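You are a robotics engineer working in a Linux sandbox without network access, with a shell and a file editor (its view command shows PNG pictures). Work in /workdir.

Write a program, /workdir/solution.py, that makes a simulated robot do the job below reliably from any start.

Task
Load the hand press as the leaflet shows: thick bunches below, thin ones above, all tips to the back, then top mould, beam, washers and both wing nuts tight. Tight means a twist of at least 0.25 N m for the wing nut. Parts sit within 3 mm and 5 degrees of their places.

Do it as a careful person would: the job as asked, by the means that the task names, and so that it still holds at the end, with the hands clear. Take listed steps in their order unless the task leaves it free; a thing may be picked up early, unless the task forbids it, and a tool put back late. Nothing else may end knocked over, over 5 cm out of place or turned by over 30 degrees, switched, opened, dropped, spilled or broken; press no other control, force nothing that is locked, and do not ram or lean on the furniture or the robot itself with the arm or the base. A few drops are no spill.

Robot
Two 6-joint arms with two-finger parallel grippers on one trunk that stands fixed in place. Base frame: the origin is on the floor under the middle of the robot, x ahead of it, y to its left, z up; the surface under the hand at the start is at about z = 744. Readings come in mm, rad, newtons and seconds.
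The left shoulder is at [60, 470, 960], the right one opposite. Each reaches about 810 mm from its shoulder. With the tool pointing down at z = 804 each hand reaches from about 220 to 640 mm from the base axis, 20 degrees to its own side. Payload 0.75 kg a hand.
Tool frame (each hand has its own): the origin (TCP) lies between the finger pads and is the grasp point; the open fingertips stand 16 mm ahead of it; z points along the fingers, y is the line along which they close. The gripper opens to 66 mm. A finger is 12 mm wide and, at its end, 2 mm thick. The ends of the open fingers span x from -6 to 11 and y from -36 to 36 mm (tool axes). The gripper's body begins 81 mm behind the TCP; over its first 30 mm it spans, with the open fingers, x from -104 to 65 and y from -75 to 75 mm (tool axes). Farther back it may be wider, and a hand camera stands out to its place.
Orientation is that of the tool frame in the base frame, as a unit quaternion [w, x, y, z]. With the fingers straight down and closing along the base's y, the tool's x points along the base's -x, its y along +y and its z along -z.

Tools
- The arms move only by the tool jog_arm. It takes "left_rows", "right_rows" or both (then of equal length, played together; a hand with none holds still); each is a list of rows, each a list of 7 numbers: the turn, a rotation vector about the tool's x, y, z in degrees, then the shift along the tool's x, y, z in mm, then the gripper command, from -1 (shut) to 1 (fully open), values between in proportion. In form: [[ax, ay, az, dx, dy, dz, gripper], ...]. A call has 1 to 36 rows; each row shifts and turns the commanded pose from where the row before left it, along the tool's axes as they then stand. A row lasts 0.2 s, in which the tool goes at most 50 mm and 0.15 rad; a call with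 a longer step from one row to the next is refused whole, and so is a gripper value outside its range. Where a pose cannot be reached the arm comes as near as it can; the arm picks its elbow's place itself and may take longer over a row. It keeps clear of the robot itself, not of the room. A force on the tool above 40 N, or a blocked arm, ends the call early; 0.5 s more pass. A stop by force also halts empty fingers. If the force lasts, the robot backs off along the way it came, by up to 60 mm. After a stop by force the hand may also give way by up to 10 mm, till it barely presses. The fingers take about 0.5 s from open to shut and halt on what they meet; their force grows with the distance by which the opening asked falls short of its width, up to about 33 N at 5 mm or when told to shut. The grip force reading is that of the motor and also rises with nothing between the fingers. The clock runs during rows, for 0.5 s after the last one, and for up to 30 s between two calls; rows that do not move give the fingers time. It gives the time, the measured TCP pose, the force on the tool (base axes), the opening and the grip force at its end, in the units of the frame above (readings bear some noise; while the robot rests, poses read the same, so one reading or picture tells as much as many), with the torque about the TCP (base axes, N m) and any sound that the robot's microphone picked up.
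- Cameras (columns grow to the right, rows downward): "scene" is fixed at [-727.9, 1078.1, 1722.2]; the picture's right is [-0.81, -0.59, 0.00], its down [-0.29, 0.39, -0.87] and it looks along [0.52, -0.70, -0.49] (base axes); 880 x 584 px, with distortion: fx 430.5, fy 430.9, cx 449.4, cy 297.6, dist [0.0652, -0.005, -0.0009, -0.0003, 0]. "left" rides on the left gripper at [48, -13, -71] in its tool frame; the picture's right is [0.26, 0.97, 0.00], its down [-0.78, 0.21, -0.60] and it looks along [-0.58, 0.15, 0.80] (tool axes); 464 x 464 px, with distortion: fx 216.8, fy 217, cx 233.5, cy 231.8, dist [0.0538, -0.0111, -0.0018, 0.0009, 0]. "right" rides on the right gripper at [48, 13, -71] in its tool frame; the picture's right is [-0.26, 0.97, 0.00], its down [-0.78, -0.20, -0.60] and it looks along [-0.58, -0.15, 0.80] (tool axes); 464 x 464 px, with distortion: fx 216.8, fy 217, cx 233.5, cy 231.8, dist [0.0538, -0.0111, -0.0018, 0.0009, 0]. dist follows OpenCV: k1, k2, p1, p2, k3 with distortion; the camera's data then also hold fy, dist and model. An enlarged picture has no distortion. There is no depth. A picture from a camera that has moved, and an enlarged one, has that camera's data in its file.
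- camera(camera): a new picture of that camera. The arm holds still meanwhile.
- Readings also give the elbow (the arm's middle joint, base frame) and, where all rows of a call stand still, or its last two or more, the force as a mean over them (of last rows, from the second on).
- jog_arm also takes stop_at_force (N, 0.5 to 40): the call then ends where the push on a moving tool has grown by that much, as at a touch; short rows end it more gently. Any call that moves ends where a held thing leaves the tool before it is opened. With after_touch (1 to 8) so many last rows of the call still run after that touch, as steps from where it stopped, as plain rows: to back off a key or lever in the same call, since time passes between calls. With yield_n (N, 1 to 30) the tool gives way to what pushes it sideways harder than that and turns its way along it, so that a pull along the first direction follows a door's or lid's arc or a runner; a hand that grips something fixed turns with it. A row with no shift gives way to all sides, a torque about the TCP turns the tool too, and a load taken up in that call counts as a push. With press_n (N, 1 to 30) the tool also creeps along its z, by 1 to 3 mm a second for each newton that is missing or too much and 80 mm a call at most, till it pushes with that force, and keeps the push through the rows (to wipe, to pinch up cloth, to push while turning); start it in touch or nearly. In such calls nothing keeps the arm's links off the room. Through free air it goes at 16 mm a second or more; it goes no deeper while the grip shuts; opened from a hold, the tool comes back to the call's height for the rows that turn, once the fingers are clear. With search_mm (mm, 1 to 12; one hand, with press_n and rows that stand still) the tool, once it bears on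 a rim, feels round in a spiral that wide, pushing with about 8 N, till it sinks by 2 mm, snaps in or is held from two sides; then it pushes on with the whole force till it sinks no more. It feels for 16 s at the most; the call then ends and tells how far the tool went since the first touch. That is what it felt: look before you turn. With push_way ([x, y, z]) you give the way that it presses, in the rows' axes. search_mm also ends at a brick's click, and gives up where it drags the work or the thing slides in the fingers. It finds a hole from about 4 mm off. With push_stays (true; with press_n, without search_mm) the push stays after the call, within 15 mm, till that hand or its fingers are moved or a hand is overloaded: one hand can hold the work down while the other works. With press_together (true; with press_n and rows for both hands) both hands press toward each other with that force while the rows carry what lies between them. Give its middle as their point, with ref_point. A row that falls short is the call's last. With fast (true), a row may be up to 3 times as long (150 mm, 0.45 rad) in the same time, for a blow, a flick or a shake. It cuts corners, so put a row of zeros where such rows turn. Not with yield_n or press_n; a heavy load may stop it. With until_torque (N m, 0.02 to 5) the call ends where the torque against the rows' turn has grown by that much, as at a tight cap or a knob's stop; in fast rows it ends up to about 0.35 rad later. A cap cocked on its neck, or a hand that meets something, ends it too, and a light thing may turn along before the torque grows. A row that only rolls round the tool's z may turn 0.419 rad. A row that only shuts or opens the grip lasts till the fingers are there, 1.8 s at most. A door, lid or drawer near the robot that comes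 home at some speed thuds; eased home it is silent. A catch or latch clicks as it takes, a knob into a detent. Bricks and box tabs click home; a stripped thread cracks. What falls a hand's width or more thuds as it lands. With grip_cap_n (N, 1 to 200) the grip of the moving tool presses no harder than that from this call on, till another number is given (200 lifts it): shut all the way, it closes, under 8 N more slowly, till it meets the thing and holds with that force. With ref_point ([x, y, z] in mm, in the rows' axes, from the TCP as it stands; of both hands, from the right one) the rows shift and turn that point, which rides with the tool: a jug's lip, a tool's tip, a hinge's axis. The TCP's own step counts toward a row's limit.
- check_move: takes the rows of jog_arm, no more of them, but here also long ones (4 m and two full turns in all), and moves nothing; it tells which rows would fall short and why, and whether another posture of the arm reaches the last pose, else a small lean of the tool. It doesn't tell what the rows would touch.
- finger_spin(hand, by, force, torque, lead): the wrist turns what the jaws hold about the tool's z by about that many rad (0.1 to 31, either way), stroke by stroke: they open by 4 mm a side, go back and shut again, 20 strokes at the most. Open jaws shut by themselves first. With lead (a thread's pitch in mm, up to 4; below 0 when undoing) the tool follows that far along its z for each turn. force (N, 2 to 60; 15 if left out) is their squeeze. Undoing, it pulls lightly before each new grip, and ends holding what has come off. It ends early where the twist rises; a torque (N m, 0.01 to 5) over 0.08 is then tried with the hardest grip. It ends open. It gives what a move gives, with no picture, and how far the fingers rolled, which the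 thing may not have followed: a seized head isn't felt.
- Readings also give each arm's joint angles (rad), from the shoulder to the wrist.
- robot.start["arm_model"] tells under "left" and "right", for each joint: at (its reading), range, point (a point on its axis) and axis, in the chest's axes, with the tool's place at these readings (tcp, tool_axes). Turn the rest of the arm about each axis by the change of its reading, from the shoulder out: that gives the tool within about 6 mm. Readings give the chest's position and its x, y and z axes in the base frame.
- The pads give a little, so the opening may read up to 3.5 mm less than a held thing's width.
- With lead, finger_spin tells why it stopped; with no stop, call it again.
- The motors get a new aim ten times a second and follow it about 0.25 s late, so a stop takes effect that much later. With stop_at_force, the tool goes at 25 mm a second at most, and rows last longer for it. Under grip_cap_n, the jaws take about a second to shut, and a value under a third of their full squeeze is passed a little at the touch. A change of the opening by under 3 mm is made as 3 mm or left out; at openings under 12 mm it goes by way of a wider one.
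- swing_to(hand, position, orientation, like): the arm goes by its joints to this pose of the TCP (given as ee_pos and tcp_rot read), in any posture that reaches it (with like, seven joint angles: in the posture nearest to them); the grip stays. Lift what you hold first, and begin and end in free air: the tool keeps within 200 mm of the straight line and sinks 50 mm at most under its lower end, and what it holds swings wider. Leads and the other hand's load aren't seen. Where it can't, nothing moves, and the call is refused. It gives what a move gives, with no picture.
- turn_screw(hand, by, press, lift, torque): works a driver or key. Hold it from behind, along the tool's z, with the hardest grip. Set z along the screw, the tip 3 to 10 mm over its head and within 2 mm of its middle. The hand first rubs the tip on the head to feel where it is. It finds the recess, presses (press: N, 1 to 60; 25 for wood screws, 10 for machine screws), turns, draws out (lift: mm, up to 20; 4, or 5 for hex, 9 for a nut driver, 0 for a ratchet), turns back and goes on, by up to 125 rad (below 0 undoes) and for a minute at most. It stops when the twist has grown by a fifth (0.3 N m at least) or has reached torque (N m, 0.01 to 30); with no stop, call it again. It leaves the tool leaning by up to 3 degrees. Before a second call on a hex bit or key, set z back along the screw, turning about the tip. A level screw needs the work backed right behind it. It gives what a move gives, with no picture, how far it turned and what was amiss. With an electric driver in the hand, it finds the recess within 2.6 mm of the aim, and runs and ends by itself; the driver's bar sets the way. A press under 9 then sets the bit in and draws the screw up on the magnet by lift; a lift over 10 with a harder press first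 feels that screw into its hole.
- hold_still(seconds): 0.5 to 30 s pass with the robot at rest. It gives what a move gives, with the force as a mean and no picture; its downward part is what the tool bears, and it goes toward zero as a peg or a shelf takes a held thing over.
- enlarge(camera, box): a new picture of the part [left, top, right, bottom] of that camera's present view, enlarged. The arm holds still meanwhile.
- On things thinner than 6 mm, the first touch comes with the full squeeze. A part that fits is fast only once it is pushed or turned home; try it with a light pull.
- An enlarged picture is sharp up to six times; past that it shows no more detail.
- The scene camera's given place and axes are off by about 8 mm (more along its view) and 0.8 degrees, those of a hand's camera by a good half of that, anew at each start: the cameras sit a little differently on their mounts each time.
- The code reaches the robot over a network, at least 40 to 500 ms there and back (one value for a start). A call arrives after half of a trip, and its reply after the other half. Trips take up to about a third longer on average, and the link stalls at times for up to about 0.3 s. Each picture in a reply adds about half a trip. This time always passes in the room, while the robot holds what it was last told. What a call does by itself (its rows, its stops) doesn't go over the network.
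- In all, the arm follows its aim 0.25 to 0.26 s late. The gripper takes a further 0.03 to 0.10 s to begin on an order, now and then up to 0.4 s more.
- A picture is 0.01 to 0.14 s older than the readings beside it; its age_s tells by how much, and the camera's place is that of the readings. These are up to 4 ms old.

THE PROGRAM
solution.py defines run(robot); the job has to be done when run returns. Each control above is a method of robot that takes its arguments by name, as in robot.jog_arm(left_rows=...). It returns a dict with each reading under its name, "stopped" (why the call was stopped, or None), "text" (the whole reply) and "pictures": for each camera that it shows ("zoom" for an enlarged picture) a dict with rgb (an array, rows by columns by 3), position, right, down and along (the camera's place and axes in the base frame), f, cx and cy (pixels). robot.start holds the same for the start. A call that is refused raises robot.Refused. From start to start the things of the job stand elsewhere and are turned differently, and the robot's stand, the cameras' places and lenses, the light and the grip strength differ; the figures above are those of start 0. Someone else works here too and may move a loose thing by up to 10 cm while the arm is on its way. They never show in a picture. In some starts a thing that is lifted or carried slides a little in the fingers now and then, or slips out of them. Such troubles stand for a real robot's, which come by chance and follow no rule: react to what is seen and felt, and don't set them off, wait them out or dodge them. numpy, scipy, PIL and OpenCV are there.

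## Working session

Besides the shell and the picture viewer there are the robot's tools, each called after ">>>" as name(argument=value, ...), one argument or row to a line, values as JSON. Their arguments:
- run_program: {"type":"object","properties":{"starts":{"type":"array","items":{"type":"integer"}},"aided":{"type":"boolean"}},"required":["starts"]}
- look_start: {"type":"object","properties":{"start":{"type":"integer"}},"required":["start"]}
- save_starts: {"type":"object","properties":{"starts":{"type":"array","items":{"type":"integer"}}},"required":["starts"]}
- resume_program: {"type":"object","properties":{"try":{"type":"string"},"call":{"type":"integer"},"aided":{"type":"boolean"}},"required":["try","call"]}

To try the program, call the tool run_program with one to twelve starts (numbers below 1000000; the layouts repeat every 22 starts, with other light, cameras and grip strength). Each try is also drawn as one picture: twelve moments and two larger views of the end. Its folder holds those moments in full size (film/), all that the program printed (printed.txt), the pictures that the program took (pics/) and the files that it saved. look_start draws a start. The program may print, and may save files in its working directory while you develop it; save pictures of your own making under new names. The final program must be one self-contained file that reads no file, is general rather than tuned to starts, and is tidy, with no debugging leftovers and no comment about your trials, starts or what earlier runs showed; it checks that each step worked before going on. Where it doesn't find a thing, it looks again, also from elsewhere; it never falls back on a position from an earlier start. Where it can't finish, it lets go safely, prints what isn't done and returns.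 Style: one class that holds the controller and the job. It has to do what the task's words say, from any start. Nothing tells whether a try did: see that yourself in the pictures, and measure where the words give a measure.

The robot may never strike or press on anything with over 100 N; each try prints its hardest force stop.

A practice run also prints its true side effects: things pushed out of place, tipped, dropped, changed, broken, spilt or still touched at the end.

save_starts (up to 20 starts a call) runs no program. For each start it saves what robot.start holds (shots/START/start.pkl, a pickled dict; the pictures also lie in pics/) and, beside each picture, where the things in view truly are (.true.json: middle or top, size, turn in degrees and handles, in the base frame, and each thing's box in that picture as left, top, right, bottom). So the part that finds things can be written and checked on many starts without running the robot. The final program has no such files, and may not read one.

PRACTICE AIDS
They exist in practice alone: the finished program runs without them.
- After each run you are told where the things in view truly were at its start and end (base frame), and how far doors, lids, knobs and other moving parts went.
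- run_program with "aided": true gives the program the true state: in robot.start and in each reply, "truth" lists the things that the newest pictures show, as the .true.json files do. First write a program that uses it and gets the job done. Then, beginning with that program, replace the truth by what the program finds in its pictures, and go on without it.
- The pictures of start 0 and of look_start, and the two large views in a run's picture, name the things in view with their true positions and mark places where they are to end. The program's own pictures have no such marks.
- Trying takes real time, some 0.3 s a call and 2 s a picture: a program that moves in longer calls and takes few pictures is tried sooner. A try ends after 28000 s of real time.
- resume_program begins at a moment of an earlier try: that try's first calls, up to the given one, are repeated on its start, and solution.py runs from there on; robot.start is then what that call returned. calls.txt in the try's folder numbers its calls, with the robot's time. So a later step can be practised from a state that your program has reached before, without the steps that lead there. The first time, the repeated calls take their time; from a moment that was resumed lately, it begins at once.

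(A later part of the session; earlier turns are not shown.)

```bash
cd /workdir/dev; cat parts/10_arm.py parts/20_view.py parts/30_calib.py
```

```text
class Trouble(Exception):
    """A step did not work."""


class Thing:
    """Something on the table. `screens` are the solids that may hide it from a camera."""

    def __init__(self, kind, pose):
        self.kind, self.shape, self.pose = kind, SHAPES[kind], pose
        self.screens, self.done = [], False

    @property
    def middle(self):
        return apply(self.pose, self.shape.middle)


class PressLoader:
    """The controller for both arms and the job of loading the press."""

    def __init__(self, robot):
        self.robot = robot
        self.reading = dict(robot.start)
        self.arms = {}
        for hand in HANDS:
            model = robot.start["arm_model"][hand]
            shoulder = np.round(np.add(model["point"][1], robot.start["chest position"]))
            arm = Record(shoulder=shoulder, limits=np.array(model["range"])[JOINTS] + np.outer(SPARE, (1, -1)),
                         error=np.zeros(len(ARM_SPREAD)), load=0.0,
                         grip=OPEN, held=None)
            self.arms[hand] = arm
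            arm.q = self.read_joints(hand)
            tool = self.chain(hand, arm.q)[0]
            arm.command = frame(tool[:3, 3] + 9 * Z, DOWN)
            camera = self.stated_pose(robot.start["pictures"][hand])
            arm.mount = inverse(tool) @ camera
            arm.lens = self.optics(robot.start["pictures"][hand])
        self.table = USUAL_TABLE
        self.things = []

    # ------------------------------------------------------------------ kinematics

    def chain(self, hand, q):
        """The tool's pose as the motors see it, and a point and the axis of each joint."""
        sign, shoulder = -SIDE[hand], self.arms[hand].shoulder
        waist = rot_z(sign * q[0])
        elbow = shoulder + waist @ rot_y(q[1]) @ UPPER_ARM
        forearm = waist @ rot_y(q[1] + q[2]) @ rot_z(sign * q[3])
        wrist = elbow + FOREARM * forearm[:, 2]
        tool = forearm @ rot_y(q[4]) @ rot_z(sign * q[5])
        points = np.array([shoulder, shoulder, elbow, wrist, wrist, wrist])
        axes = np.array([sign * Z, waist[:, 1], waist[:, 1], sign * forearm[:, 2], forearm[:, 1],
                         sign * tool[:, 2]])
        return frame(wrist + WRIST * tool[:, 2], tool), points, axes

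    def base_error(self, hand, error):
        shoulder, tilt = self.arms[hand].shoulder, rot([error[15], error[16], 0])
        return frame(shoulder + error[12:15] - tilt @ shoulder, tilt)

    def tool_at(self, hand, q, error=None):
        """Where the tool truly is at these joint readings."""
        error = self.arms[hand].error if error is None else error
        return self.base_error(hand, error) @ self.chain(hand, q + error[:6])[0]

    def tool(self, hand):
        return self.tool_at(hand, self.arms[hand].q)

    def mount(self, hand, error=None):
        """The hand camera's true pose in the tool's frame."""
        error = self.arms[hand].error if error is None else error
        return moved(self.arms[hand].mount, error[6:9], error[9:12])

    def solve_all(self, hand, poses, flex):
        """The joint readings that truly put the tool at each pose, or NaN where it is out of reach.

        The sign of `flex` says which way the wrist is to be bent.
        """
        arm, sign, flex = self.arms[hand], -SIDE[hand], np.sign(flex)
        poses = inverse(self.base_error(hand, arm.error)) @ poses
        wrist = poses[:, :3, 3] - WRIST * poses[:, :3, 2] - arm.shoulder
        upper, crank = norm(UPPER_ARM), np.arctan2(UPPER_ARM[0], UPPER_ARM[2])
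        cosine = np.clip((norm(wrist) ** 2 - upper ** 2 - FOREARM ** 2) / (2 * upper * FOREARM), -1, 1)
        bend, waist = np.arccos(cosine), heading(wrist.T)
        lean = (np.arctan2(norm(wrist[:, :2]), wrist[:, 2])
                - np.arctan2(FOREARM * np.sin(bend), upper + FOREARM * cosine))
        m = Rotation.from_euler("zy", -np.c_[waist, lean + bend]).as_matrix() @ poses[:, :3, :3]
        q = np.c_[sign * waist, lean - crank, bend + crank, sign * heading(flex * m[:, :, 2].T),
                  flex * np.arccos(np.clip(m[:, 2, 2], -1, 1)),
                  sign * np.arctan2(flex * m[:, 2, 1], -flex * m[:, 2, 0])] - arm.error[:6]
        within = np.all((q > arm.limits[:, 0]) & (q < arm.limits[:, 1]), 1)
        q[~within | (np.abs(cosine) > 0.997) | (flex * q[:, 4] < 0.15)] = np.nan
        return q

    def solve(self, hand, pose, flex=1):
        q = self.solve_all(hand, pose[None], flex)[0]
        return None if np.isnan(q[0]) else q

    def read_joints(self, hand):
        """The joint angles, sharpened by the finer readings of the tool's and the elbow's places."""
        q = np.array(self.reading[hand + "_joint angles"])[JOINTS]
        pose, points, axes = self.chain(hand, q)
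        turn = Rotation.from_quat(np.roll(self.reading[hand + "_tcp_rot"], -1)).as_matrix()
        elbow = np.cross(axes, points[2] - points).T * [1, 1, 0, 0, 0, 0]
        slopes = np.vstack([np.cross(axes, pose[:3, 3] - points).T, axes.T, elbow, np.eye(6)])
        misses = np.r_[gap(pose, frame(self.reading[hand + "_ee_pos"], turn)),
                       self.reading[hand + "_elbow"] - points[2], np.zeros(6)]
        noise = np.repeat([0.05, 0.0007, 0.05, 0.0006, 0.0006], 3)
        return q + np.linalg.lstsq(slopes / noise[:, None], misses / noise, rcond=None)[0]

    # ------------------------------------------------------------------ motion

    def call(self, name, **arguments):
        reply = getattr(self.robot, name)(**arguments)
        if "left_ee_pos" in reply:
            self.reading = reply
            for hand in HANDS:
                self.arms[hand].q = self.read_joints(hand)
        return reply

    def opening(self, hand):
        return self.reading[hand + "_opening"]

    def rows(self, hand, aims):
        """The jog rows that take a hand's commanded pose through these joint angles."""
        arm, rows = self.arms[hand], []
        for aim in aims:
            step = inverse(arm.command) @ self.chain(hand, aim)[0]
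            turn, shift = np.degrees(rotvec(step)).round(1), step[:3, 3].round(1)
            arm.command = arm.command @ frame(shift, rot(np.radians(turn)))
            rows.append(np.r_[turn, shift, 2 * arm.grip / OPEN - 1].tolist())
        return rows

    def drive(self, aims, **options):
        """Plays joint aims, a row each, on one or both hands."""
        for first in range(0, max(map(len, aims.values())), 36):
            rows = {hand + "_rows": self.rows(hand, aims[hand][first:first + 36]) for hand in aims}
            reply = self.call("jog_arm", **rows, **options)
            if reply["stopped"] or "out of reach" in reply["text"]:
                for hand in aims:
                    arm = self.arms[hand]
                    arm.command = self.chain(hand, self.aim(hand, arm.q, 0))[0]
                raise Trouble(reply["stopped"] or "the arm fell short")

    def aim(self, hand, q, way):
        """The aim that brings the joints to q against the arm's weight, its load and its friction."""
        arm = self.arms[hand]
        tool, points, axes = self.chain(hand, q)
        sag = (SAG * np.cross(axes, apply(tool, -100 * Z) - points)[:, 2]
               + arm.load / STIFFNESS * np.cross(axes, tool[:3, 3] - points)[:, 2])
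        return q + sag + way * (SLACK + np.abs(sag) * [0, 0.52, 0, 0, 0, 0])

    def follow(self, paths, free=True, rest=0, **options):
        """Follows joint paths. In free air, what is missed at the end corrects later aims."""
        aims, ways = {}, {}
        for hand, path in paths.items():
            path = self.eased(self.arms[hand].q, path) if len(paths) == 1 else path
            ways[hand] = self.friction_ways(self.arms[hand].q, path)
            aims[hand] = [self.aim(hand, q, way) for q, way in zip(path, ways[hand])]
            aims[hand] += aims[hand][-1:] * rest
        self.drive(aims, **options)
        for hand, path in paths.items():
            arm, aim = self.arms[hand], aims[hand][-1]
            if free and np.abs(path[-1] - arm.q).max() < 0.2:
                miss = 0.6 * np.abs(ways[hand][-1]) * np.clip(path[-1] - arm.q, -0.03, 0.03)
                arm.command = arm.command @ inverse(self.chain(hand, aim)[0]) @ self.chain(hand, aim - miss)[0]

    @staticmethod
    def eased(start, path):
        """A path slowed where the arm is stretched out, since its friction then reads as a large force."""
        return [q for a, b in zip([start, *path], path) for q in np.linspace(
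            a, b, 2 + int(abs(b[2] - a[2]) / (0.05 if min(a[2], b[2]) < 0.95 else 0.25)))[1:]]

    @staticmethod
    def friction_ways(start, path, width=0.0015):
        """For each step and joint, the side (-1 to 1) from which the joint is being dragged."""
        way, ways = np.zeros(6), []
        for step in np.diff([start, *path], axis=0):
            way = np.clip(way + step / width, -1, 1)
            ways.append(way)
        return np.array(ways)

    def joint_line(self, hand, start, goal, count=None):
        """A straight path in joint space, in steps that fit into jog rows."""
        return list(np.linspace(start, goal, (count or self.row_count(hand, start, goal)) + 1)[1:])

    def row_count(self, hand, start, goal):
        poses = [self.chain(hand, q)[0] for q in np.linspace(start, goal, 7)]
        steps = np.array([gap(a, b) for a, b in zip(poses, poses[1:])])
        return int(6 * max(norm(steps[:, :3]).max() / 26, norm(steps[:, 3:]).max() / 0.1)) + 1


    def straight(self, hand, start, goal, step=25.0):
        """A straight path of the tool from joint angles to a pose, or None if it leaves the reach."""
        begin, path = self.tool_at(hand, start), [start]
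        way = gap(begin, goal)
        count = int(max(norm(way[:3]) / step, norm(way[3:]) / 0.08)) + 1
        for share in np.arange(1, count + 1) / count:
            q = self.solve(hand, blend(begin, goal, share), start[4])
                return None
            path.append(q)
        return path[1:]

    def glide(self, hand, goal, step=25.0, **options):
        path = self.straight(hand, self.arms[hand].q, goal, step)
        if path is None:
            raise Trouble("a pose is out of reach")
        self.follow({hand: path}, **options)

    def settle(self, hand, goal, across=1.0, height=1.5, tries=5, **options):
        """Brings the tool to a pose and corrects it till it is that near."""
        for _ in range(tries):
            miss = gap(self.tool(hand), goal)
            if norm(miss[:2]) < across and abs(miss[2]) < height and norm(miss[3:]) < 0.02:
                return
            self.glide(hand, goal, 12, rest=1, **options)

    def set_grip(self, hand, opening, rows=3, **options):
        self.arms[hand].grip = opening
        still = [0.0] * 6 + [2 * opening / OPEN - 1]
        self.call("jog_arm", **{hand + "_rows": [still] * rows}, **options)

    # ------------------------------------------------------------------ pictures

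    @staticmethod
    def stated_pose(picture):
        axes = np.column_stack([picture["right"], picture["down"], picture["along"]])
        return frame(picture["position"], Rotation.from_matrix(axes).as_matrix())

    @staticmethod
    def optics(picture):
        return Record(focal=np.array([picture["f"], picture.get("fy", picture["f"])]),
                      centre=np.array([picture["cx"], picture["cy"]]) - 0.5,
                      dist=np.array(picture.get("dist", np.zeros(5)), float))

    def make_view(self, hand, picture):
        """A picture together with the joint readings and the true camera pose that go with it."""
        arm = self.arms[hand]
        pose, points, axes = self.chain(hand, arm.q)
        slopes = np.vstack([np.cross(axes, pose[:3, 3] - points).T, 200 * axes.T])
        drift = gap(pose, self.stated_pose(picture) @ inverse(arm.mount)) * np.repeat([1, 200], 3)
        q = arm.q + np.linalg.solve(slopes.T @ slopes + 900 * np.eye(6), slopes.T @ drift)
        view = Record(hand=hand, q=q, rgb=np.ascontiguousarray(picture["rgb"], np.uint8),
                      opening=self.opening(hand), pose=self.tool_at(hand, q) @ self.mount(hand),
                      blockers=self.arm_solids(OTHER[hand]), **vars(self.optics(picture)))
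        return self.prepare(view)

    def prepare(self, view):
        view.blur = max(1.0, np.sqrt(view.focal[0] / 400))
        view.light = cv2.GaussianBlur((view.rgb / np.float32(255)) ** 2, (0, 0), 0.8 * view.blur)
        view.free, view.play = self.past_fingers(view), np.zeros(6)
        return view

    def look(self, hand):
        return self.make_view(hand, self.call("camera", camera=hand)["pictures"][hand])


    def lens(self, hand):
        """A hand's camera as it stands now, without a picture."""
        return Record(**vars(self.arms[hand].lens), pose=self.tool(hand) @ self.mount(hand))

    def zoom(self, hand, points, margin):
        """An enlarged picture that holds these points with a margin."""
        pixels = self.project(self.lens(hand), np.vstack([points + margin * way for way in (X, -X, Y, -Y, Z, -Z)]))
        low, high = pixels.min(0), pixels.max(0)
        size = max((high - low).max(), PICTURE / 6)
        if size > 0.8 * PICTURE:
            return self.look(hand)
        corner = np.clip((low + high - size) / 2, 0, PICTURE - size)
        reply = self.call("enlarge", camera=hand, box=[int(v) for v in (*corner, *(corner + size))])
        return self.make_view(hand, reply["pictures"]["zoom"])

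    @staticmethod
    def project(view, points):
        """The pixels at which points show. Those behind the camera land far outside."""
        local = (np.asarray(points, float) - view.pose[:3, 3]) @ view.pose[:3, :3]
        flat = local[..., :2] / np.maximum(local[..., 2:], 0.05 * norm(local)[..., None] + 1e-6)
        return PressLoader.distort(view, flat) * view.focal + view.centre

    @staticmethod
    def distort(view, flat):
        k1, k2, p1, p2, _ = view.dist
        x, y = np.moveaxis(np.clip(flat, -1.5, 1.5), -1, 0)
        r2 = np.minimum(x * x + y * y, 2.5)
        return flat * (1 + k1 * r2 + k2 * r2 * r2)[..., None] + np.stack(
            [2 * p1 * x * y + p2 * (r2 + 2 * x * x), 2 * p2 * x * y + p1 * (r2 + 2 * y * y)], -1)

    def undistort(self, view, pixels):
        flat = seen = (np.asarray(pixels, float) - view.centre) / view.focal
        for _ in range(6):
            flat = flat + seen - self.distort(view, flat)
        return flat

    def rays(self, view, pixels):
        flat = self.undistort(view, pixels)
        return unit(flat @ view.pose[:3, :2].T + view.pose[:3, 2])

    def on_level(self, view, pixels, height):
        """Where the rays through these pixels meet a level plane."""
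        rays, eye = self.rays(view, pixels), view.pose[:3, 3]
        return eye + rays * (height - eye[2]) / np.minimum(rays[..., 2:], -0.05)

    def outline(self, view, points):
        """The outline of a convex solid in a view."""
        return cv2.convexHull(np.round(self.project(view, points)).astype(np.int32))

    def past_fingers(self, view):
        """The mask of the pixels that the hand's own fingers leave free."""
        free = np.ones(view.rgb.shape[:2], np.uint8)
        for finger in self.hand_solids(view.pose @ inverse(self.mount(view.hand)), view.opening)[:2]:
            cv2.fillConvexPoly(free, self.outline(view, finger.corners), 0)
        return cv2.erode(free, np.ones((5, 5), np.uint8), iterations=1 + round(2 * view.blur ** 2),
                         borderValue=0)

    # ------------------------------------------------------------------ calibration

    def camera_slopes(self, view):
        """How a view's camera shifts and turns with each calibrated value of its arm."""
        tool, points, axes = self.chain(view.hand, view.q + self.arms[view.hand].error[:6])
        eye, slopes = view.pose[:3, 3], np.zeros((6, len(ARM_SPREAD)))
        slopes[:, :6] = np.vstack([np.cross(axes, eye - points).T, axes.T])
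        slopes[:, 6:12] = block_diag(tool[:3, :3], tool[:3, :3])
        slopes[:5, 12:] = np.eye(5)
        slopes[:3, 15:] = np.cross([X, Y], eye - points[0]).T
        return slopes

    def features(self, view):
        free = cv2.erode(view.free, np.ones((15, 15), np.uint8))
        finder = cv2.SIFT_create(1500, 3, 0.012, 10, 1.6, cv2.CV_32F, True)
        spots, looks = finder.detectAndCompute(cv2.cvtColor(view.rgb, cv2.COLOR_RGB2GRAY), free)
        pixels = np.array([spot.pt for spot in spots]).reshape(-1, 2)
        looks = np.zeros((0, 128), np.float32) if looks is None else looks
        return Record(flat=self.undistort(view, pixels), rays=self.rays(view, pixels),
                      looks=np.sqrt(looks / looks.sum(1)[:, None]), eye=view.pose[:3, 3],
                      size=np.array([spot.size for spot in spots]))

    @staticmethod
    def match(a, b):
        """The indices of the features that two views have in common."""
        none = np.zeros((2, 0), int)
        if min(len(a.looks), len(b.looks)) < 15:
            return none
        likeness = a.looks @ b.looks.T
        own, mate = np.arange(len(likeness)), likeness.argmax(1)
        best, mutual = likeness[own, mate], likeness.argmax(0)[mate] == own
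        likeness[own, mate] = 0
        skewed = np.abs(np.cross(a.rays, b.rays[mate]) @ unit(a.eye - b.eye))
        own = own[mutual & (1 - best < 0.62 * (1 - likeness.max(1))) & (skewed < 0.14)]
        if len(own) < 14:
            return none
        agree = cv2.findEssentialMat(a.flat[own], b.flat[mate[own]], np.eye(3), cv2.RANSAC,
                                     0.99, 0.005)[1]
        if agree is None or agree.sum() < 12:
            return none
        own = own[agree.ravel() > 0]
        return np.array([own, mate[own]])

    def sightings(self, views):
        """Features seen from three or more places, and first guesses of where they are."""
        found = [self.features(view) for view in views]
        first = np.cumsum([0] + [len(f.flat) for f in found])
        pairs = np.hstack([self.match(a, b) + [[first[i]], [first[j]]]
                           for i, a in enumerate(found) for j, b in enumerate(found[:i])])
        links = coo_matrix((np.ones(pairs.shape[1]), pairs), shape=(first[-1], first[-1]))
        track = connected_components(links, directed=False)[1]
        kept = np.bincount(track)[track] >= 3
        flat, rays, size = (np.concatenate([getattr(f, name) for f in found])[kept]
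                            for name in ("flat", "rays", "size"))
        seen = Record(view=np.repeat(np.arange(len(views)), np.diff(first))[kept], flat=flat,
                      point=np.unique(track[kept], return_inverse=True)[1],
                      weight=1 / (1 + (size / 6) ** 2))
        eyes = np.array([f.eye for f in found])[seen.view]
        guess = eyes + rays * np.clip(-300 / np.minimum(rays[:, 2:], -0.01), 100, 900)
        across = np.eye(3) - rays[:, :, None] * rays[:, None]
        seen.places = np.linalg.solve(
            totals(seen.point, across + 0.02 * np.eye(3)),
            totals(seen.point, across @ eyes[..., None] + 0.02 * guess[..., None]))[..., 0]
        return seen

    @staticmethod
    def feature_terms(seen, views, scale):
        """The normal equations that the sightings give for the poses of all cameras."""
        poses, focal = np.array([view.pose for view in views])[seen.view], views[0].focal[0]
        turned, offsets = poses[:, :3, :3].swapaxes(1, 2), seen.places[seen.point] - poses[:, :3, 3]
        local = (turned @ offsets[..., None])[..., 0]
        depth = np.maximum(local[:, 2:], 30)
        flat = local[:, :2] / depth
        seen.miss = focal * (seen.flat - flat)
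        weight = 10 * seen.weight * (local[:, 2] > 30) / (1 + (norm(seen.miss) / scale) ** 2) ** 2
        by_point = focal / depth[..., None] * (turned[:, :2] - flat[..., None] * turned[:, 2:])
        terms = np.concatenate([by_point, -by_point, by_point @ skew(offsets), seen.miss[..., None]], 2)
        terms = weight[:, None, None] * terms.swapaxes(1, 2) @ terms
        of_point, of_view = totals(seen.point, terms), totals(seen.view, terms, len(views))
        mixed = np.zeros((len(views), len(of_point), 6, 3))
        np.add.at(mixed, (seen.view, seen.point), terms[:, 3:9, :3])
        ease = np.linalg.inv(of_point[:, :3, :3] + 1e-4 * np.eye(3))
        seen.drag, mixed = (m.swapaxes(1, 2).reshape(6 * len(views), -1) for m in (mixed @ ease, mixed))
        seen.places += (ease @ of_point[:, :3, 9:])[..., 0]
        return (block_diag(*of_view[:, 3:9, 3:9]) - seen.drag @ mixed.T,
                of_view[:, 3:9, 9].ravel() - seen.drag @ of_point[:, :3, 9].ravel())

    def calibrate(self, views, seen, scales, things=()):
        """Adjusts both arms' errors till all views agree and the given things lie on one level."""
        size, count = len(ARM_SPREAD), 6 * len(views)
        spread = np.r_[ARM_SPREAD, ARM_SPREAD, np.tile(VIEW_SPREAD, len(views)),
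                       np.full(3 * len(things) + 1, 100)]
        for scale in scales:
            state = np.concatenate([*(self.arms[hand].error for hand in HANDS),
                                    *(view.play for view in views), np.zeros(3 * len(things) + 1)])
            cameras = np.eye(count, len(state), 2 * size)
            cameras[:, :2 * size] = np.vstack([
                np.kron(np.eye(2)[HANDS.index(view.hand)], self.camera_slopes(view)) for view in views])
            stiff, pull = self.feature_terms(seen, views, scale)
            stiff = cameras.T @ stiff @ cameras + np.diag(spread ** -2)
            pull = cameras.T @ pull - state / spread ** 2
            slides = np.zeros((len(things), 6, len(state)))
            for k, (thing, slide) in enumerate(zip(things, slides)):
                slide[[2, 0, 1, 5], [-1, -3 * k - 2, -3 * k - 3, -3 * k - 4]] = 1
                for view, camera in zip(views, np.split(cameras, len(views))):
                    terms = self.edge_terms(view, thing, thing.pose, 1)
                    link = slide - lever(thing.pose[:3, 3] - view.pose[:3, 3]) @ camera
                    stiff, pull = stiff + link.T @ terms.stiff @ link, pull + link.T @ terms.pull
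            step = np.linalg.solve(stiff, pull)
            seen.places -= (cameras @ step @ seen.drag).reshape(-1, 3)
            state += step
            self.table += step[-1]
            self.arms["left"].error, self.arms["right"].error = state[:size], state[size:2 * size]
            for thing, slide in zip(things, slides):
                thing.pose = moved(thing.pose, *np.split(slide @ step, 2))
            for view, view.play in zip(views, state[2 * size:][:count].reshape(-1, 6)):
                view.pose = moved(self.tool_at(view.hand, view.q) @ self.mount(view.hand),
                                  *np.split(view.play, 2))
        self.cov = np.linalg.inv(stiff)  #DBG
```

```bash
cd /workdir/dev; cat parts/40_fit.py parts/45_find.py parts/50_plan.py
```

```text
    # ------------------------------------------------------------------ fitting edges

    @staticmethod
    def hidden(points, eye, solids):
        """Which points are hidden from the eye by one of the solids."""
        hidden = np.zeros(len(points), bool)
        for body in solids:
            near = points @ body.planes[:, :3].T + body.planes[:, 3] + 0.4
            far = body.planes[:, :3] @ eye + body.planes[:, 3] + 0.4
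            doubtful = ~np.any((near > 0) & (far > 0), 1)
            if doubtful.any():
                near = near[doubtful]
                share = near / (near - far + 1e-9)
                hidden[doubtful] |= np.where(near > 0, share, 0).max(1) < np.where(far > 0, share, 1).min(1)
        return hidden

    def shown_edges(self, view, thing, pose):
        """The edge samples that a view can show: their places, pixels and outward normals."""
        edges = thing.shape.edges
        points = apply(pose, edges[:, :3])
        along, walls = edges[:, 3:6] @ pose[:3, :3].T, edges[:, 6:9] @ pose[:3, :3].T
        to_eye = view.pose[:3, 3] - points
        points = points + edges[:, 9:] * unit(np.cross(along, to_eye))
        pixels = self.project(view, points)
        normals = unit(self.project(view, points + 0.1 * along) - pixels)[:, ::-1] * [-1, 1]
        face = np.sum(to_eye * walls, 1) <= 0
        wall = np.sum(to_eye * np.cross(walls, along), 1) > 0
        width = np.abs(np.sum((self.project(view, points + walls) - pixels) * normals, 1))
        normals[~face] *= -1
        shown = (face ^ wall) | (face & wall & (width > 3.5 * view.blur) & (not thing.shape.matt))
        shown &= sample(view.free, pixels[None], cv2.INTER_NEAREST)[0] > 0
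        shown[shown] = ~self.hidden(points[shown], view.pose[:3, 3], view.blockers
                                    + placed(thing.shape.solids, pose) + thing.screens)
        return points[shown], pixels[shown], normals[shown]

    def probe(self, view, thing, pose, reach):
        """The picture's contrast across each shown edge, and how the edge moves with the pose."""
        points, pixels, normals = self.shown_edges(view, thing, pose)
        if len(points) < 6:
            return None
        scale = view.focal[0] / np.median((points - view.pose[:3, 3]) @ view.pose[:3, 2])
        span = max(2 * view.blur, reach * scale)
        steps = np.arange(-span - 3 * view.blur, span + 3.1 * view.blur, 0.5 * view.blur)
        line = pixels[:, None] + steps[:, None] * normals[:, None]
        aside = 2 * view.blur * normals[:, None, ::-1] * [-1, 1]
        profile = np.abs(sum(sample(view.light, line + k * aside, cv2.INTER_CUBIC) for k in (-1, 0, 1))) / 3
        shade = 128 * profile / np.sqrt(profile.mean(1, keepdims=True) + 0.01)
        change, trust = shade[:, 6:-3] - shade[:, 3:-6], sample(view.free, line[:, 4:-5]).astype(float)
        if thing.shape.matt:
            tint = np.log(profile + 0.001) @ thing.shape.tint / 2
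            inner, outer, own = tint[:, :-9], tint[:, 9:], np.percentile(tint[:, steps < 0], 80)
            trust *= np.clip((inner - outer) / 0.35, 0, 1) * np.clip(2 - (own - inner) / 0.35, 0, 1)
            change = 3 * change - 2 * change.mean(2, keepdims=True)
        shifts = self.project(view, points[:, None] + 0.1 * np.eye(3)) - pixels[:, None]
        slopes = 10 * np.sum(shifts * normals[:, None], 2)
        return Record(rise=norm(change), trust=trust, steps=(steps[9:] + steps[:-9]) / 2, span=span, scale=scale,
                      slopes=np.hstack([slopes, np.cross(points - pose[:3, 3], slopes)]))

    @staticmethod
    def nearest_edges(probe):
        """How far from each sample the picture has an edge, and whether it has one."""
        rise, steps, inner, trust = probe.rise, probe.steps, probe.rise[:, 1:-1], probe.trust[:, 1:-1]
        peaks = (inner >= rise[:, :-2]) & (inner >= rise[:, 2:]) & (inner > 9) & (trust > 0.3)
        best = 1 + np.argmax(peaks * trust * np.sqrt(inner) * np.exp(-(steps[1:-1] / probe.span) ** 2 / 2), 1)
        before, top, after = (rise[np.arange(len(best)), best + k] for k in (-1, 0, 1))
        fine = (steps[1] - steps[0]) / 2 * (before - after) / np.minimum(before - 2 * top + after, -1e-3)
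        return np.where(peaks.any(1), steps[best] + fine, 0), peaks.any(1)

    def search(self, thing, pose, views, spread, reach=20):
        """The pose near a rough one at which most of a thing's edges meet contrast."""
        probes = [probe for view in views if (probe := self.probe(view, thing, pose, reach))]
        if not probes:
            return pose
        steps, dice = np.linspace(-reach, reach, 81), np.random.default_rng(0)
        merit = np.array([np.interp(steps * p.scale, p.steps, row) for p in probes
                          for row in p.trust / (1 + (25 / (p.rise + 1e-3)) ** 2)])
        chosen = dice.permutation(len(merit))[:600]
        merit, slopes = merit[chosen], np.vstack([p.slopes / p.scale for p in probes])[chosen] @ spread * 40 / reach
        best = np.zeros((1, 6))
        for share in (1, 0.5, 0.25, 0.12, 0.06):
            tries = dice.normal(best[dice.integers(len(best), size=700)], share)
            soft = cv2.GaussianBlur(merit, (0, 1), 3 * share) - 0.5 * cv2.GaussianBlur(merit, (0, 1), 10)
            columns = np.clip(tries @ slopes.T + 40.5, 0, 80).astype(int)
            best = tries[np.argsort(-soft[np.arange(len(soft)), columns].sum(1))[:15]]
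        return moved(pose, *np.split(spread @ best[0], 2))

    def edge_terms(self, view, thing, pose, reach):
        """The normal equations that one view gives for a thing's pose, and how many edges it met."""
        probe = self.probe(view, thing, pose, reach)
        if not probe:
            return Record(stiff=np.zeros((6, 6)), pull=np.zeros(6), met=0, shown=0)
        miss, found = self.nearest_edges(probe)
        weight = found / (1 + (2.5 * miss / probe.span) ** 2) / (0.5 + 0.2 * probe.scale) ** 2
        return Record(stiff=probe.slopes.T * weight @ probe.slopes, pull=probe.slopes.T * weight @ miss,
                      met=np.sum(found & (np.abs(miss) < probe.span / 2)), shown=len(miss))

    def fit(self, thing, pose, views, spread, reaches=(3, 2, 1, 1)):
        """Moves a pose till a thing's edges lie on those in the views.

        `spread` says how far the pose may be off. The result holds the pose, the share of the
        shown edges that were met, their number, and the covariance of the pose.
        """
        state = np.zeros(6 + 6 * len(views))
        for reach in reaches:
            stiff, pull, met, shown = np.eye(len(state)), -state, 0, 0
            for k, view in enumerate(views):
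                link = spread @ np.eye(6, len(state))
                link[:, 6 * k + 6:6 * k + 12] = lever(pose[:3, 3] - view.pose[:3, 3]) * VIEW_SPREAD
                terms = self.edge_terms(view, thing, moved(pose, *np.split(link @ state, 2)), reach)
                stiff, pull = stiff + link.T @ terms.stiff @ link, pull + link.T @ terms.pull
                met, shown = met + terms.met, shown + terms.shown
            state += np.linalg.solve(stiff, pull)
        return Record(pose=moved(pose, *np.split(spread @ state[:6], 2)), share=met / max(shown, 1), met=met,
                      merit=met - 2 * (shown - met), doubt=spread @ np.linalg.inv(stiff)[:6, :6] @ spread.T)

    def best_fit(self, thing, poses, views, spread, reach=12):
        """The best fit at or near any of some rough poses."""
        starts = [poses[0], *(self.search(thing, pose, views, spread, reach) for pose in poses)]
        return max((self.fit(thing, start, views, spread) for start in starts), key=lambda fit: fit.merit)

    # ------------------------------------------------------------------ finding things

    def top_view(self, views, places):
        """The colours of a grid of places in the views that are nearest to them."""
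        tones, weights = 1e-6 * tone(MAT), 1e-6
        for view in views:
            pixels = self.project(view, places)
            weight = (sample(view.free, pixels, cv2.INTER_NEAREST)
                      * (300 / norm(places - view.pose[:3, 3])) ** 10)[..., None]
            tones, weights = tones + weight * tone(sample(view.rgb, pixels)), weights + weight
        return np.float32(np.exp(tones / weights) - 8)

    @staticmethod
    def match_patches(shape, places, colours, foot):
        """The pose at which a flat thing's coloured patches best match a top view."""
        step = places[0, 1, 0] - places[0, 0, 0]
        reach = int((np.hypot(*shape.patches[0][1:3]) + 20) / step)
        window = step * grid((-reach,) * 2, (reach + 1,) * 2, 1, 0)[..., :2]
        grey = colours.mean(2, keepdims=True)
        padded = cv2.copyMakeBorder(colours - 0.6 * grey, *[reach] * 4, cv2.BORDER_REPLICATE)
        padded += np.random.default_rng(0).normal(0, 4, padded.shape).astype(np.float32)
        found, upright = [], shape is SHAPES["leaflet"]
        for yaw in np.radians(np.arange(-120, -56, 4) if upright else np.arange(-180, 0, 4)):
            local = window @ rot_z(yaw)[:2, :2]
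            model, mask = np.full((*window.shape[:2], 3), MAT, np.float32), np.zeros(window.shape[:2], bool)
            for x, half_x, half_y, colour in shape.patches:
                outside = (np.abs(local - (x, 0)) - (half_x, half_y)).max(2)
                model += np.clip(0.5 - outside / step, 0, 1)[..., None] * (colour - model)
                mask |= outside < 16
            if upright:
                mask &= local[..., 1] < 0
            model -= 0.6 * model.mean(2, keepdims=True)
            scores = cv2.matchTemplate(padded, model, cv2.TM_CCOEFF_NORMED, mask=mask.astype(np.uint8))
            _, score, _, (column, row) = cv2.minMaxLoc(scores)
            found.append((score, frame([*places[row, column, :2], foot], rot_z(yaw))))
        return max(found, key=lambda f: f[0])[1]

    def ground(self, places, things, margin=0):
        """The height of the table, or of the highest of these things, at each place."""
        heights = np.full(places.shape[:-1], self.table)
        for thing in things:
            flat = inverse(level(thing.pose, 0))
            local = apply(flat, places)[..., :2]
            for body in placed(thing.shape.solids, flat @ thing.pose):
                low, high = body.corners.min(0), body.corners.max(0)
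                under = np.all((local > low[:2] - margin) & (local < high[:2] + margin), -1)
                heights[under] = np.maximum(heights[under], high[2])
        return heights

    def of_kind(self, *kinds):
        return [thing for thing in self.things if thing.kind in kinds]

    def on_bench(self, places, margin=0):
        """Which places lie over the bench to which the press is bolted."""
        return np.all(np.abs(apply(inverse(self.press.pose), places)[..., :2]) + margin < BENCH, -1)

    def bench_grid(self, step, middle=np.zeros(3), span=np.inf):
        """A grid just over the bench, or over its part round a place."""
        corners = apply(self.press.pose, box(0, *BENCH, 1).corners)
        return grid(np.maximum(corners.min(0) - 30, middle - span), np.minimum(corners.max(0) + 30, middle + span),
                    step, self.table + 10)

    def find_flat(self, thing, views, places):
        """Finds a large flat thing in a top view from which the known ones are painted out."""
        others = [other for other in self.of_kind(*FLAT) if other is not thing]
        colours = self.top_view(views, places)
        colours[self.ground(places, others, 4) > self.table] = MAT
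        pose = self.match_patches(thing.shape, places, colours, self.table)
        return self.best_fit(thing, [pose], views, leeway(ROUGH), 20)

    @staticmethod
    def spots(shape, places, colours, open_, count):
        """The level poses at which a top view best shows a blot of a small thing's size and tint."""
        step, (radius, half) = places[0, 1, 0] - places[0, 0, 0], shape.spot
        reach, tint = int((half + 10) / step), tone(colours) @ np.float32(shape.tint)
        window = step * grid((-reach,) * 2, (reach + 1,) * 2, 1, 0)[..., :2]
        yaws, scores = np.radians(np.arange(0, 180, 5 if half > radius else 180)), []
        for yaw in yaws:
            local = window @ rot_z(yaw)[:2, :2]
            outside = norm(np.maximum(np.abs(local) - (0, half - radius), 0)) - radius
            quarters = [np.all(local * signs >= 0, 2) for signs in product((1, -1), repeat=2)]
            parts = [(quarter & (outside < -1), quarter & (outside > 1) & (outside < 8)) for quarter in quarters]
            contrasts = [cv2.filter2D(tint, -1, inner / inner.sum() - ring / ring.sum()) for inner, ring in parts]
            scores.append((np.mean(contrasts, 0) + np.min(contrasts, 0)) / 2)
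        best, turn, found = np.max(scores, 0) * open_, yaws[np.argmax(scores, 0)], []
        while len(found) < count and best.max() > 0.15:
            cell = np.unravel_index(best.argmax(), best.shape)
            pose = frame(places[cell], rot_z(turn[cell]))
            found.append((best[cell], pose))
            best[np.all(np.abs(apply(inverse(pose), places)[..., :2]) < (1.7 * radius, half + 10), 2)] = 0
        return found

    def nearest_views(self, views, place, count=5):
        """The views that show a place largest."""
        showing = [view for view in views
                   if sample(view.free, self.project(view, [[place]]), cv2.INTER_NEAREST).any()]
        return sorted(showing, key=lambda view: norm(view.pose[:3, 3] - place) / view.focal[0])[:count]

    def likeness(self, thing, pose, views):
        """How well, from 0 to 1, the colour that views show at a pose suits a thing."""
        points = apply(pose, 0.8 * thing.shape.skin + 0.2 * thing.shape.middle)
        pixels = [self.project(view, [points]) for view in views]
        colours = [sample(view.rgb, at)[sample(view.free, at) > 0] for view, at in zip(views, pixels)]
        return alike(tone(np.vstack([*colours, MAT])).mean(0), thing.shape)

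    def find_small(self, thing, views, places, count):
        """Fits of a small thing to its likeliest spots that no other thing takes up, the best first."""
        shape, fits, others = thing.shape, [], [other for other in self.things if other is not thing]
        below = [other for other in others if other.kind in shape.lies_on]
        beside = [other for other in others if other not in below]
        places = np.dstack([places[..., :2], self.ground(places, below, -6) + 9])
        colours = self.top_view(views, places)
        open_ = (self.on_bench(places) * (self.ground(places, beside, shape.spot[0] - 4) == self.table)
                 * cv2.dilate(alike(tone(colours), shape), np.ones((9, 9))))
        thing.screens = self.obstacles([thing, *self.of_kind("rack", "board")])
        for score, spot in self.spots(shape, places, colours, open_, count + 12):
            near, heights = self.nearest_views(views, spot[:3, 3]), self.ground(apply(spot, shape.skin), below)
            if not near or sum(fit.worth > min(0.24, 0.25 * score) for fit in fits) >= count:
                continue
            spot = level(spot, np.minimum(heights, np.median(heights) + 12).mean())
            fit = self.best_fit(thing, spot @ shape.rests, near, leeway(shape.loose, spot))
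            fit.worth = (score * fit.share * self.likeness(thing, fit.pose, near)
                         * fit.met / len(shape.edges) / len(near))
            fits = self.distinct(thing, sorted([*fits, fit], key=lambda fit: -fit.worth))
        return fits

    def distinct(self, thing, fits):
        """The fits that are neither another known thing nor the same as an earlier fit."""
        taken, kept = [other.middle for other in self.of_kind(*SMALL) if other is not thing], []
        for fit in fits:
            if all(distance(thing.shape.solids[0], apply(inverse(fit.pose), place))[0] > 3 for place in taken):
                taken.append(apply(fit.pose, thing.shape.middle))
                kept.append(fit)
        return kept

    # ------------------------------------------------------------------ keeping clear

    def obstacles(self, skip=()):
        """The solids of all things that are not in a hand."""
        skip = [*skip, *(arm.held for arm in self.arms.values())]
        return [body for thing in self.things if thing not in skip
                for body in placed(thing.shape.solids, thing.pose)]

    @staticmethod
    def clearance(points, obstacles, enough=40.0):
        """How near the points come to the obstacles."""
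        gaps = ([body.bounds for body in obstacles] - np.r_[points.max(0), -points.min(0)]).max(1)
        for k in np.argsort(gaps):
            if gaps[k] > max(enough, 0):
                break
            enough = min(enough, distance(obstacles[k], points).min())
        return enough

    @staticmethod
    def hand_solids(tool, opening):
        return [*placed([FINGER], tool @ frame(Y * opening / 2)),
                *placed([FINGER], tool @ frame(-Y * opening / 2, np.diag([1, -1, 1]))), *placed(PALM, tool)]

    @staticmethod
    def fingers(opening):
        finger = FINGER_SKIN + Y * opening / 2
        return np.vstack([finger, finger * [1, -1, 1]])

    def arm_solids(self, hand):
        _, points, axes = self.chain(hand, self.arms[hand].q)
        along = unit(points[3] - points[2])
        forearm = frame(points[2], np.column_stack([np.cross(axes[2], along), axes[2], along]))
        return self.hand_solids(self.tool(hand), self.opening(hand)) + placed([FOREARM_SOLID], forearm)

    def arm_room(self, hand, q, opening, obstacles):
        """The free room round an arm. Its bulky parts need more of it than its fingers."""
        tool = self.tool_at(hand, q)
        read, joints, _ = self.chain(hand, q)
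        fingers, palm = apply(tool, self.fingers(opening)), apply(tool, PALM_SKIN)
        return min(self.clearance(fingers, obstacles), 3 * (fingers[:, 2].min() - self.table),
                   self.clearance(palm, obstacles) - 4, palm[:, 2].min() - self.table - 4,
                   distance(PLATFORM, apply(read, np.vstack([PALM_SKIN, self.fingers(opening)]))).min(),
                   self.clearance(np.linspace(*joints[2:4], 7), obstacles, 90) - 50,
                   norm(palm[:, :2] - joints[0, :2]).min() - 85)

    def travel_room(self, hand, q, obstacles):
        """The free room round an arm and what it holds."""
        arm = self.arms[hand]
        least = self.arm_room(hand, q, max(arm.grip, self.opening(hand)), obstacles)
        if arm.held:
            load = apply(self.tool_at(hand, q) @ arm.hold, arm.held.shape.skin)
            least = min(least, self.clearance(load, [*obstacles, PLATFORM]), load[:, 2].min() - self.table)
        return least

    def raised(self, hand, q, rise):
        """Joint angles with the tool that much higher, drawn in where the reach needs it."""
        tool = self.tool_at(hand, q)
        inward = unit((self.arms[hand].shoulder - tool[:3, 3]) * [1, 1, 0])
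        for draw in (0, 0.25, 0.5, 1):
            higher = self.solve(hand, moved(tool, rise * (Z + draw * inward)), q[4])
            if higher is not None and np.abs(higher - q).max() < 1.2:
                return higher
        return q

    def exits(self, hand, q):
        """Postures by way of which an arm may leave this one: raised, backed off or drawn in."""
        tool = self.tool_at(hand, q)
        ways = unit(np.array([self.arms[hand].shoulder - tool[:3, 3], -tool[:3, 2], -X]) * [1, 1, 0])
        shifts = [up * Z + back for up in (15, 55, 110, 180) for back in (0 * Z, *(55 * ways), *(130 * ways))]
        exits = self.solve_all(hand, np.array([moved(tool, shift) for shift in shifts]), q[4])
        return exits[np.abs(exits - q).max(1) < 1.6]

    def route(self, hand, goal):
        """A short path through free air to these joint angles, slower where it is tight."""
        start, obstacles = self.arms[hand].q, self.obstacles() + self.arm_solids(OTHER[hand])
        ends = [(self.chain(hand, q)[0], self.travel_room(hand, q, obstacles)) for q in (start, goal)]
        folded = [np.r_[q[0], -0.3, bend, q[3:]] for q in np.linspace(start, goal, 3) for bend in (1.2, 1.8)]
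        stops = np.vstack([start, goal, self.exits(hand, start), self.exits(hand, goal), folded])

        def spare(q, care):
            tool = self.chain(hand, q)[0]
            return self.travel_room(hand, q, obstacles) - min(25 * care, *(
                min(room - 2, 0.7 * room) + 0.15 * care * norm(gap(end, tool) * np.repeat([1, 50], 3)) for end, room in ends))

        for care in (1, 0.3):
            lengths = 0.1 + norm((stops - stops[:, None]) * (1, 1, 0.7, 0.4, 0.4, 0.3))
            lengths[:, [spare(q, care) < 0 for q in stops]] = np.inf
            while (before := dijkstra(lengths, indices=0, return_predecessors=True)[1])[1] >= 0:
                path, k = [], 1
                while k and all(spare(q, care) >= 0 for q in np.linspace(
                        stops[before[k]], stops[k], 2 * self.row_count(hand, stops[before[k]], stops[k]) + 1)):
                    path, k = self.joint_line(hand, stops[before[k]], stops[k]) + path, before[k]
                if not k:
                    return [q for a, b in zip([start, *path], path) for q in np.linspace(
                        a, b, 3 if self.travel_room(hand, (a + b) / 2, obstacles) < 20 else 2)[1:]]
                lengths[before[k], k] = np.inf
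        raise Trouble("no free way for the arm")

    def travel(self, hand, goal):
        """Takes an arm through free air to these joint angles, going on after a stop by friction."""
        for attempt in range(4):
            path = self.route(hand, goal)
            try:
                return self.follow({hand: path}, rest=1)
            except Trouble as trouble:
                if attempt == 3 or not self.still_holds(hand):
                    raise trouble

    def still_holds(self, hand):
        arm = self.arms[hand]
        return not arm.held or self.opening(hand) > 0.6 * arm.way.hold.width

    def park(self, hand):
        """Takes an arm out of the other one's way."""
        if np.abs(self.arms[hand].q - PARKED)[:5].max() > 0.1:
            self.travel(hand, np.r_[PARKED[:5], np.clip(self.arms[hand].q[5], -1.5, 1.5)])

    def face(self, hand, target, range_, side=Z, near=None):
        """Turns a hand's camera on a place, as nearly from the given side as it can."""
        arm, obstacles = self.arms[hand], self.obstacles() + self.arm_solids(OTHER[hand])
        fars = np.array([1, 1.25, 1.6, 2.1])
        poses = np.vstack([frame(target) @ LOOKS @ frame((0.24 * far - 48, 0, 71 - far)) for far in range_ * fars])
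        q = self.solve_all(hand, poses, 1)
        cost = (5 * norm(unit((poses @ self.mount(hand))[:, :3, 3] - target) - unit(side))
                + 3 * np.repeat(fars, len(LOOKS)) + 0.3 * self.strain(hand, q)
                + 0.3 * np.abs(q - (arm.q if near is None else near)).sum(1))
        arm.grip = OPEN
        for k in np.argsort(cost)[:np.isfinite(cost).sum()]:
            if self.travel_room(hand, q[k], obstacles) > 30:
                return self.travel(hand, q[k])
        raise Trouble("no place to look from")
```

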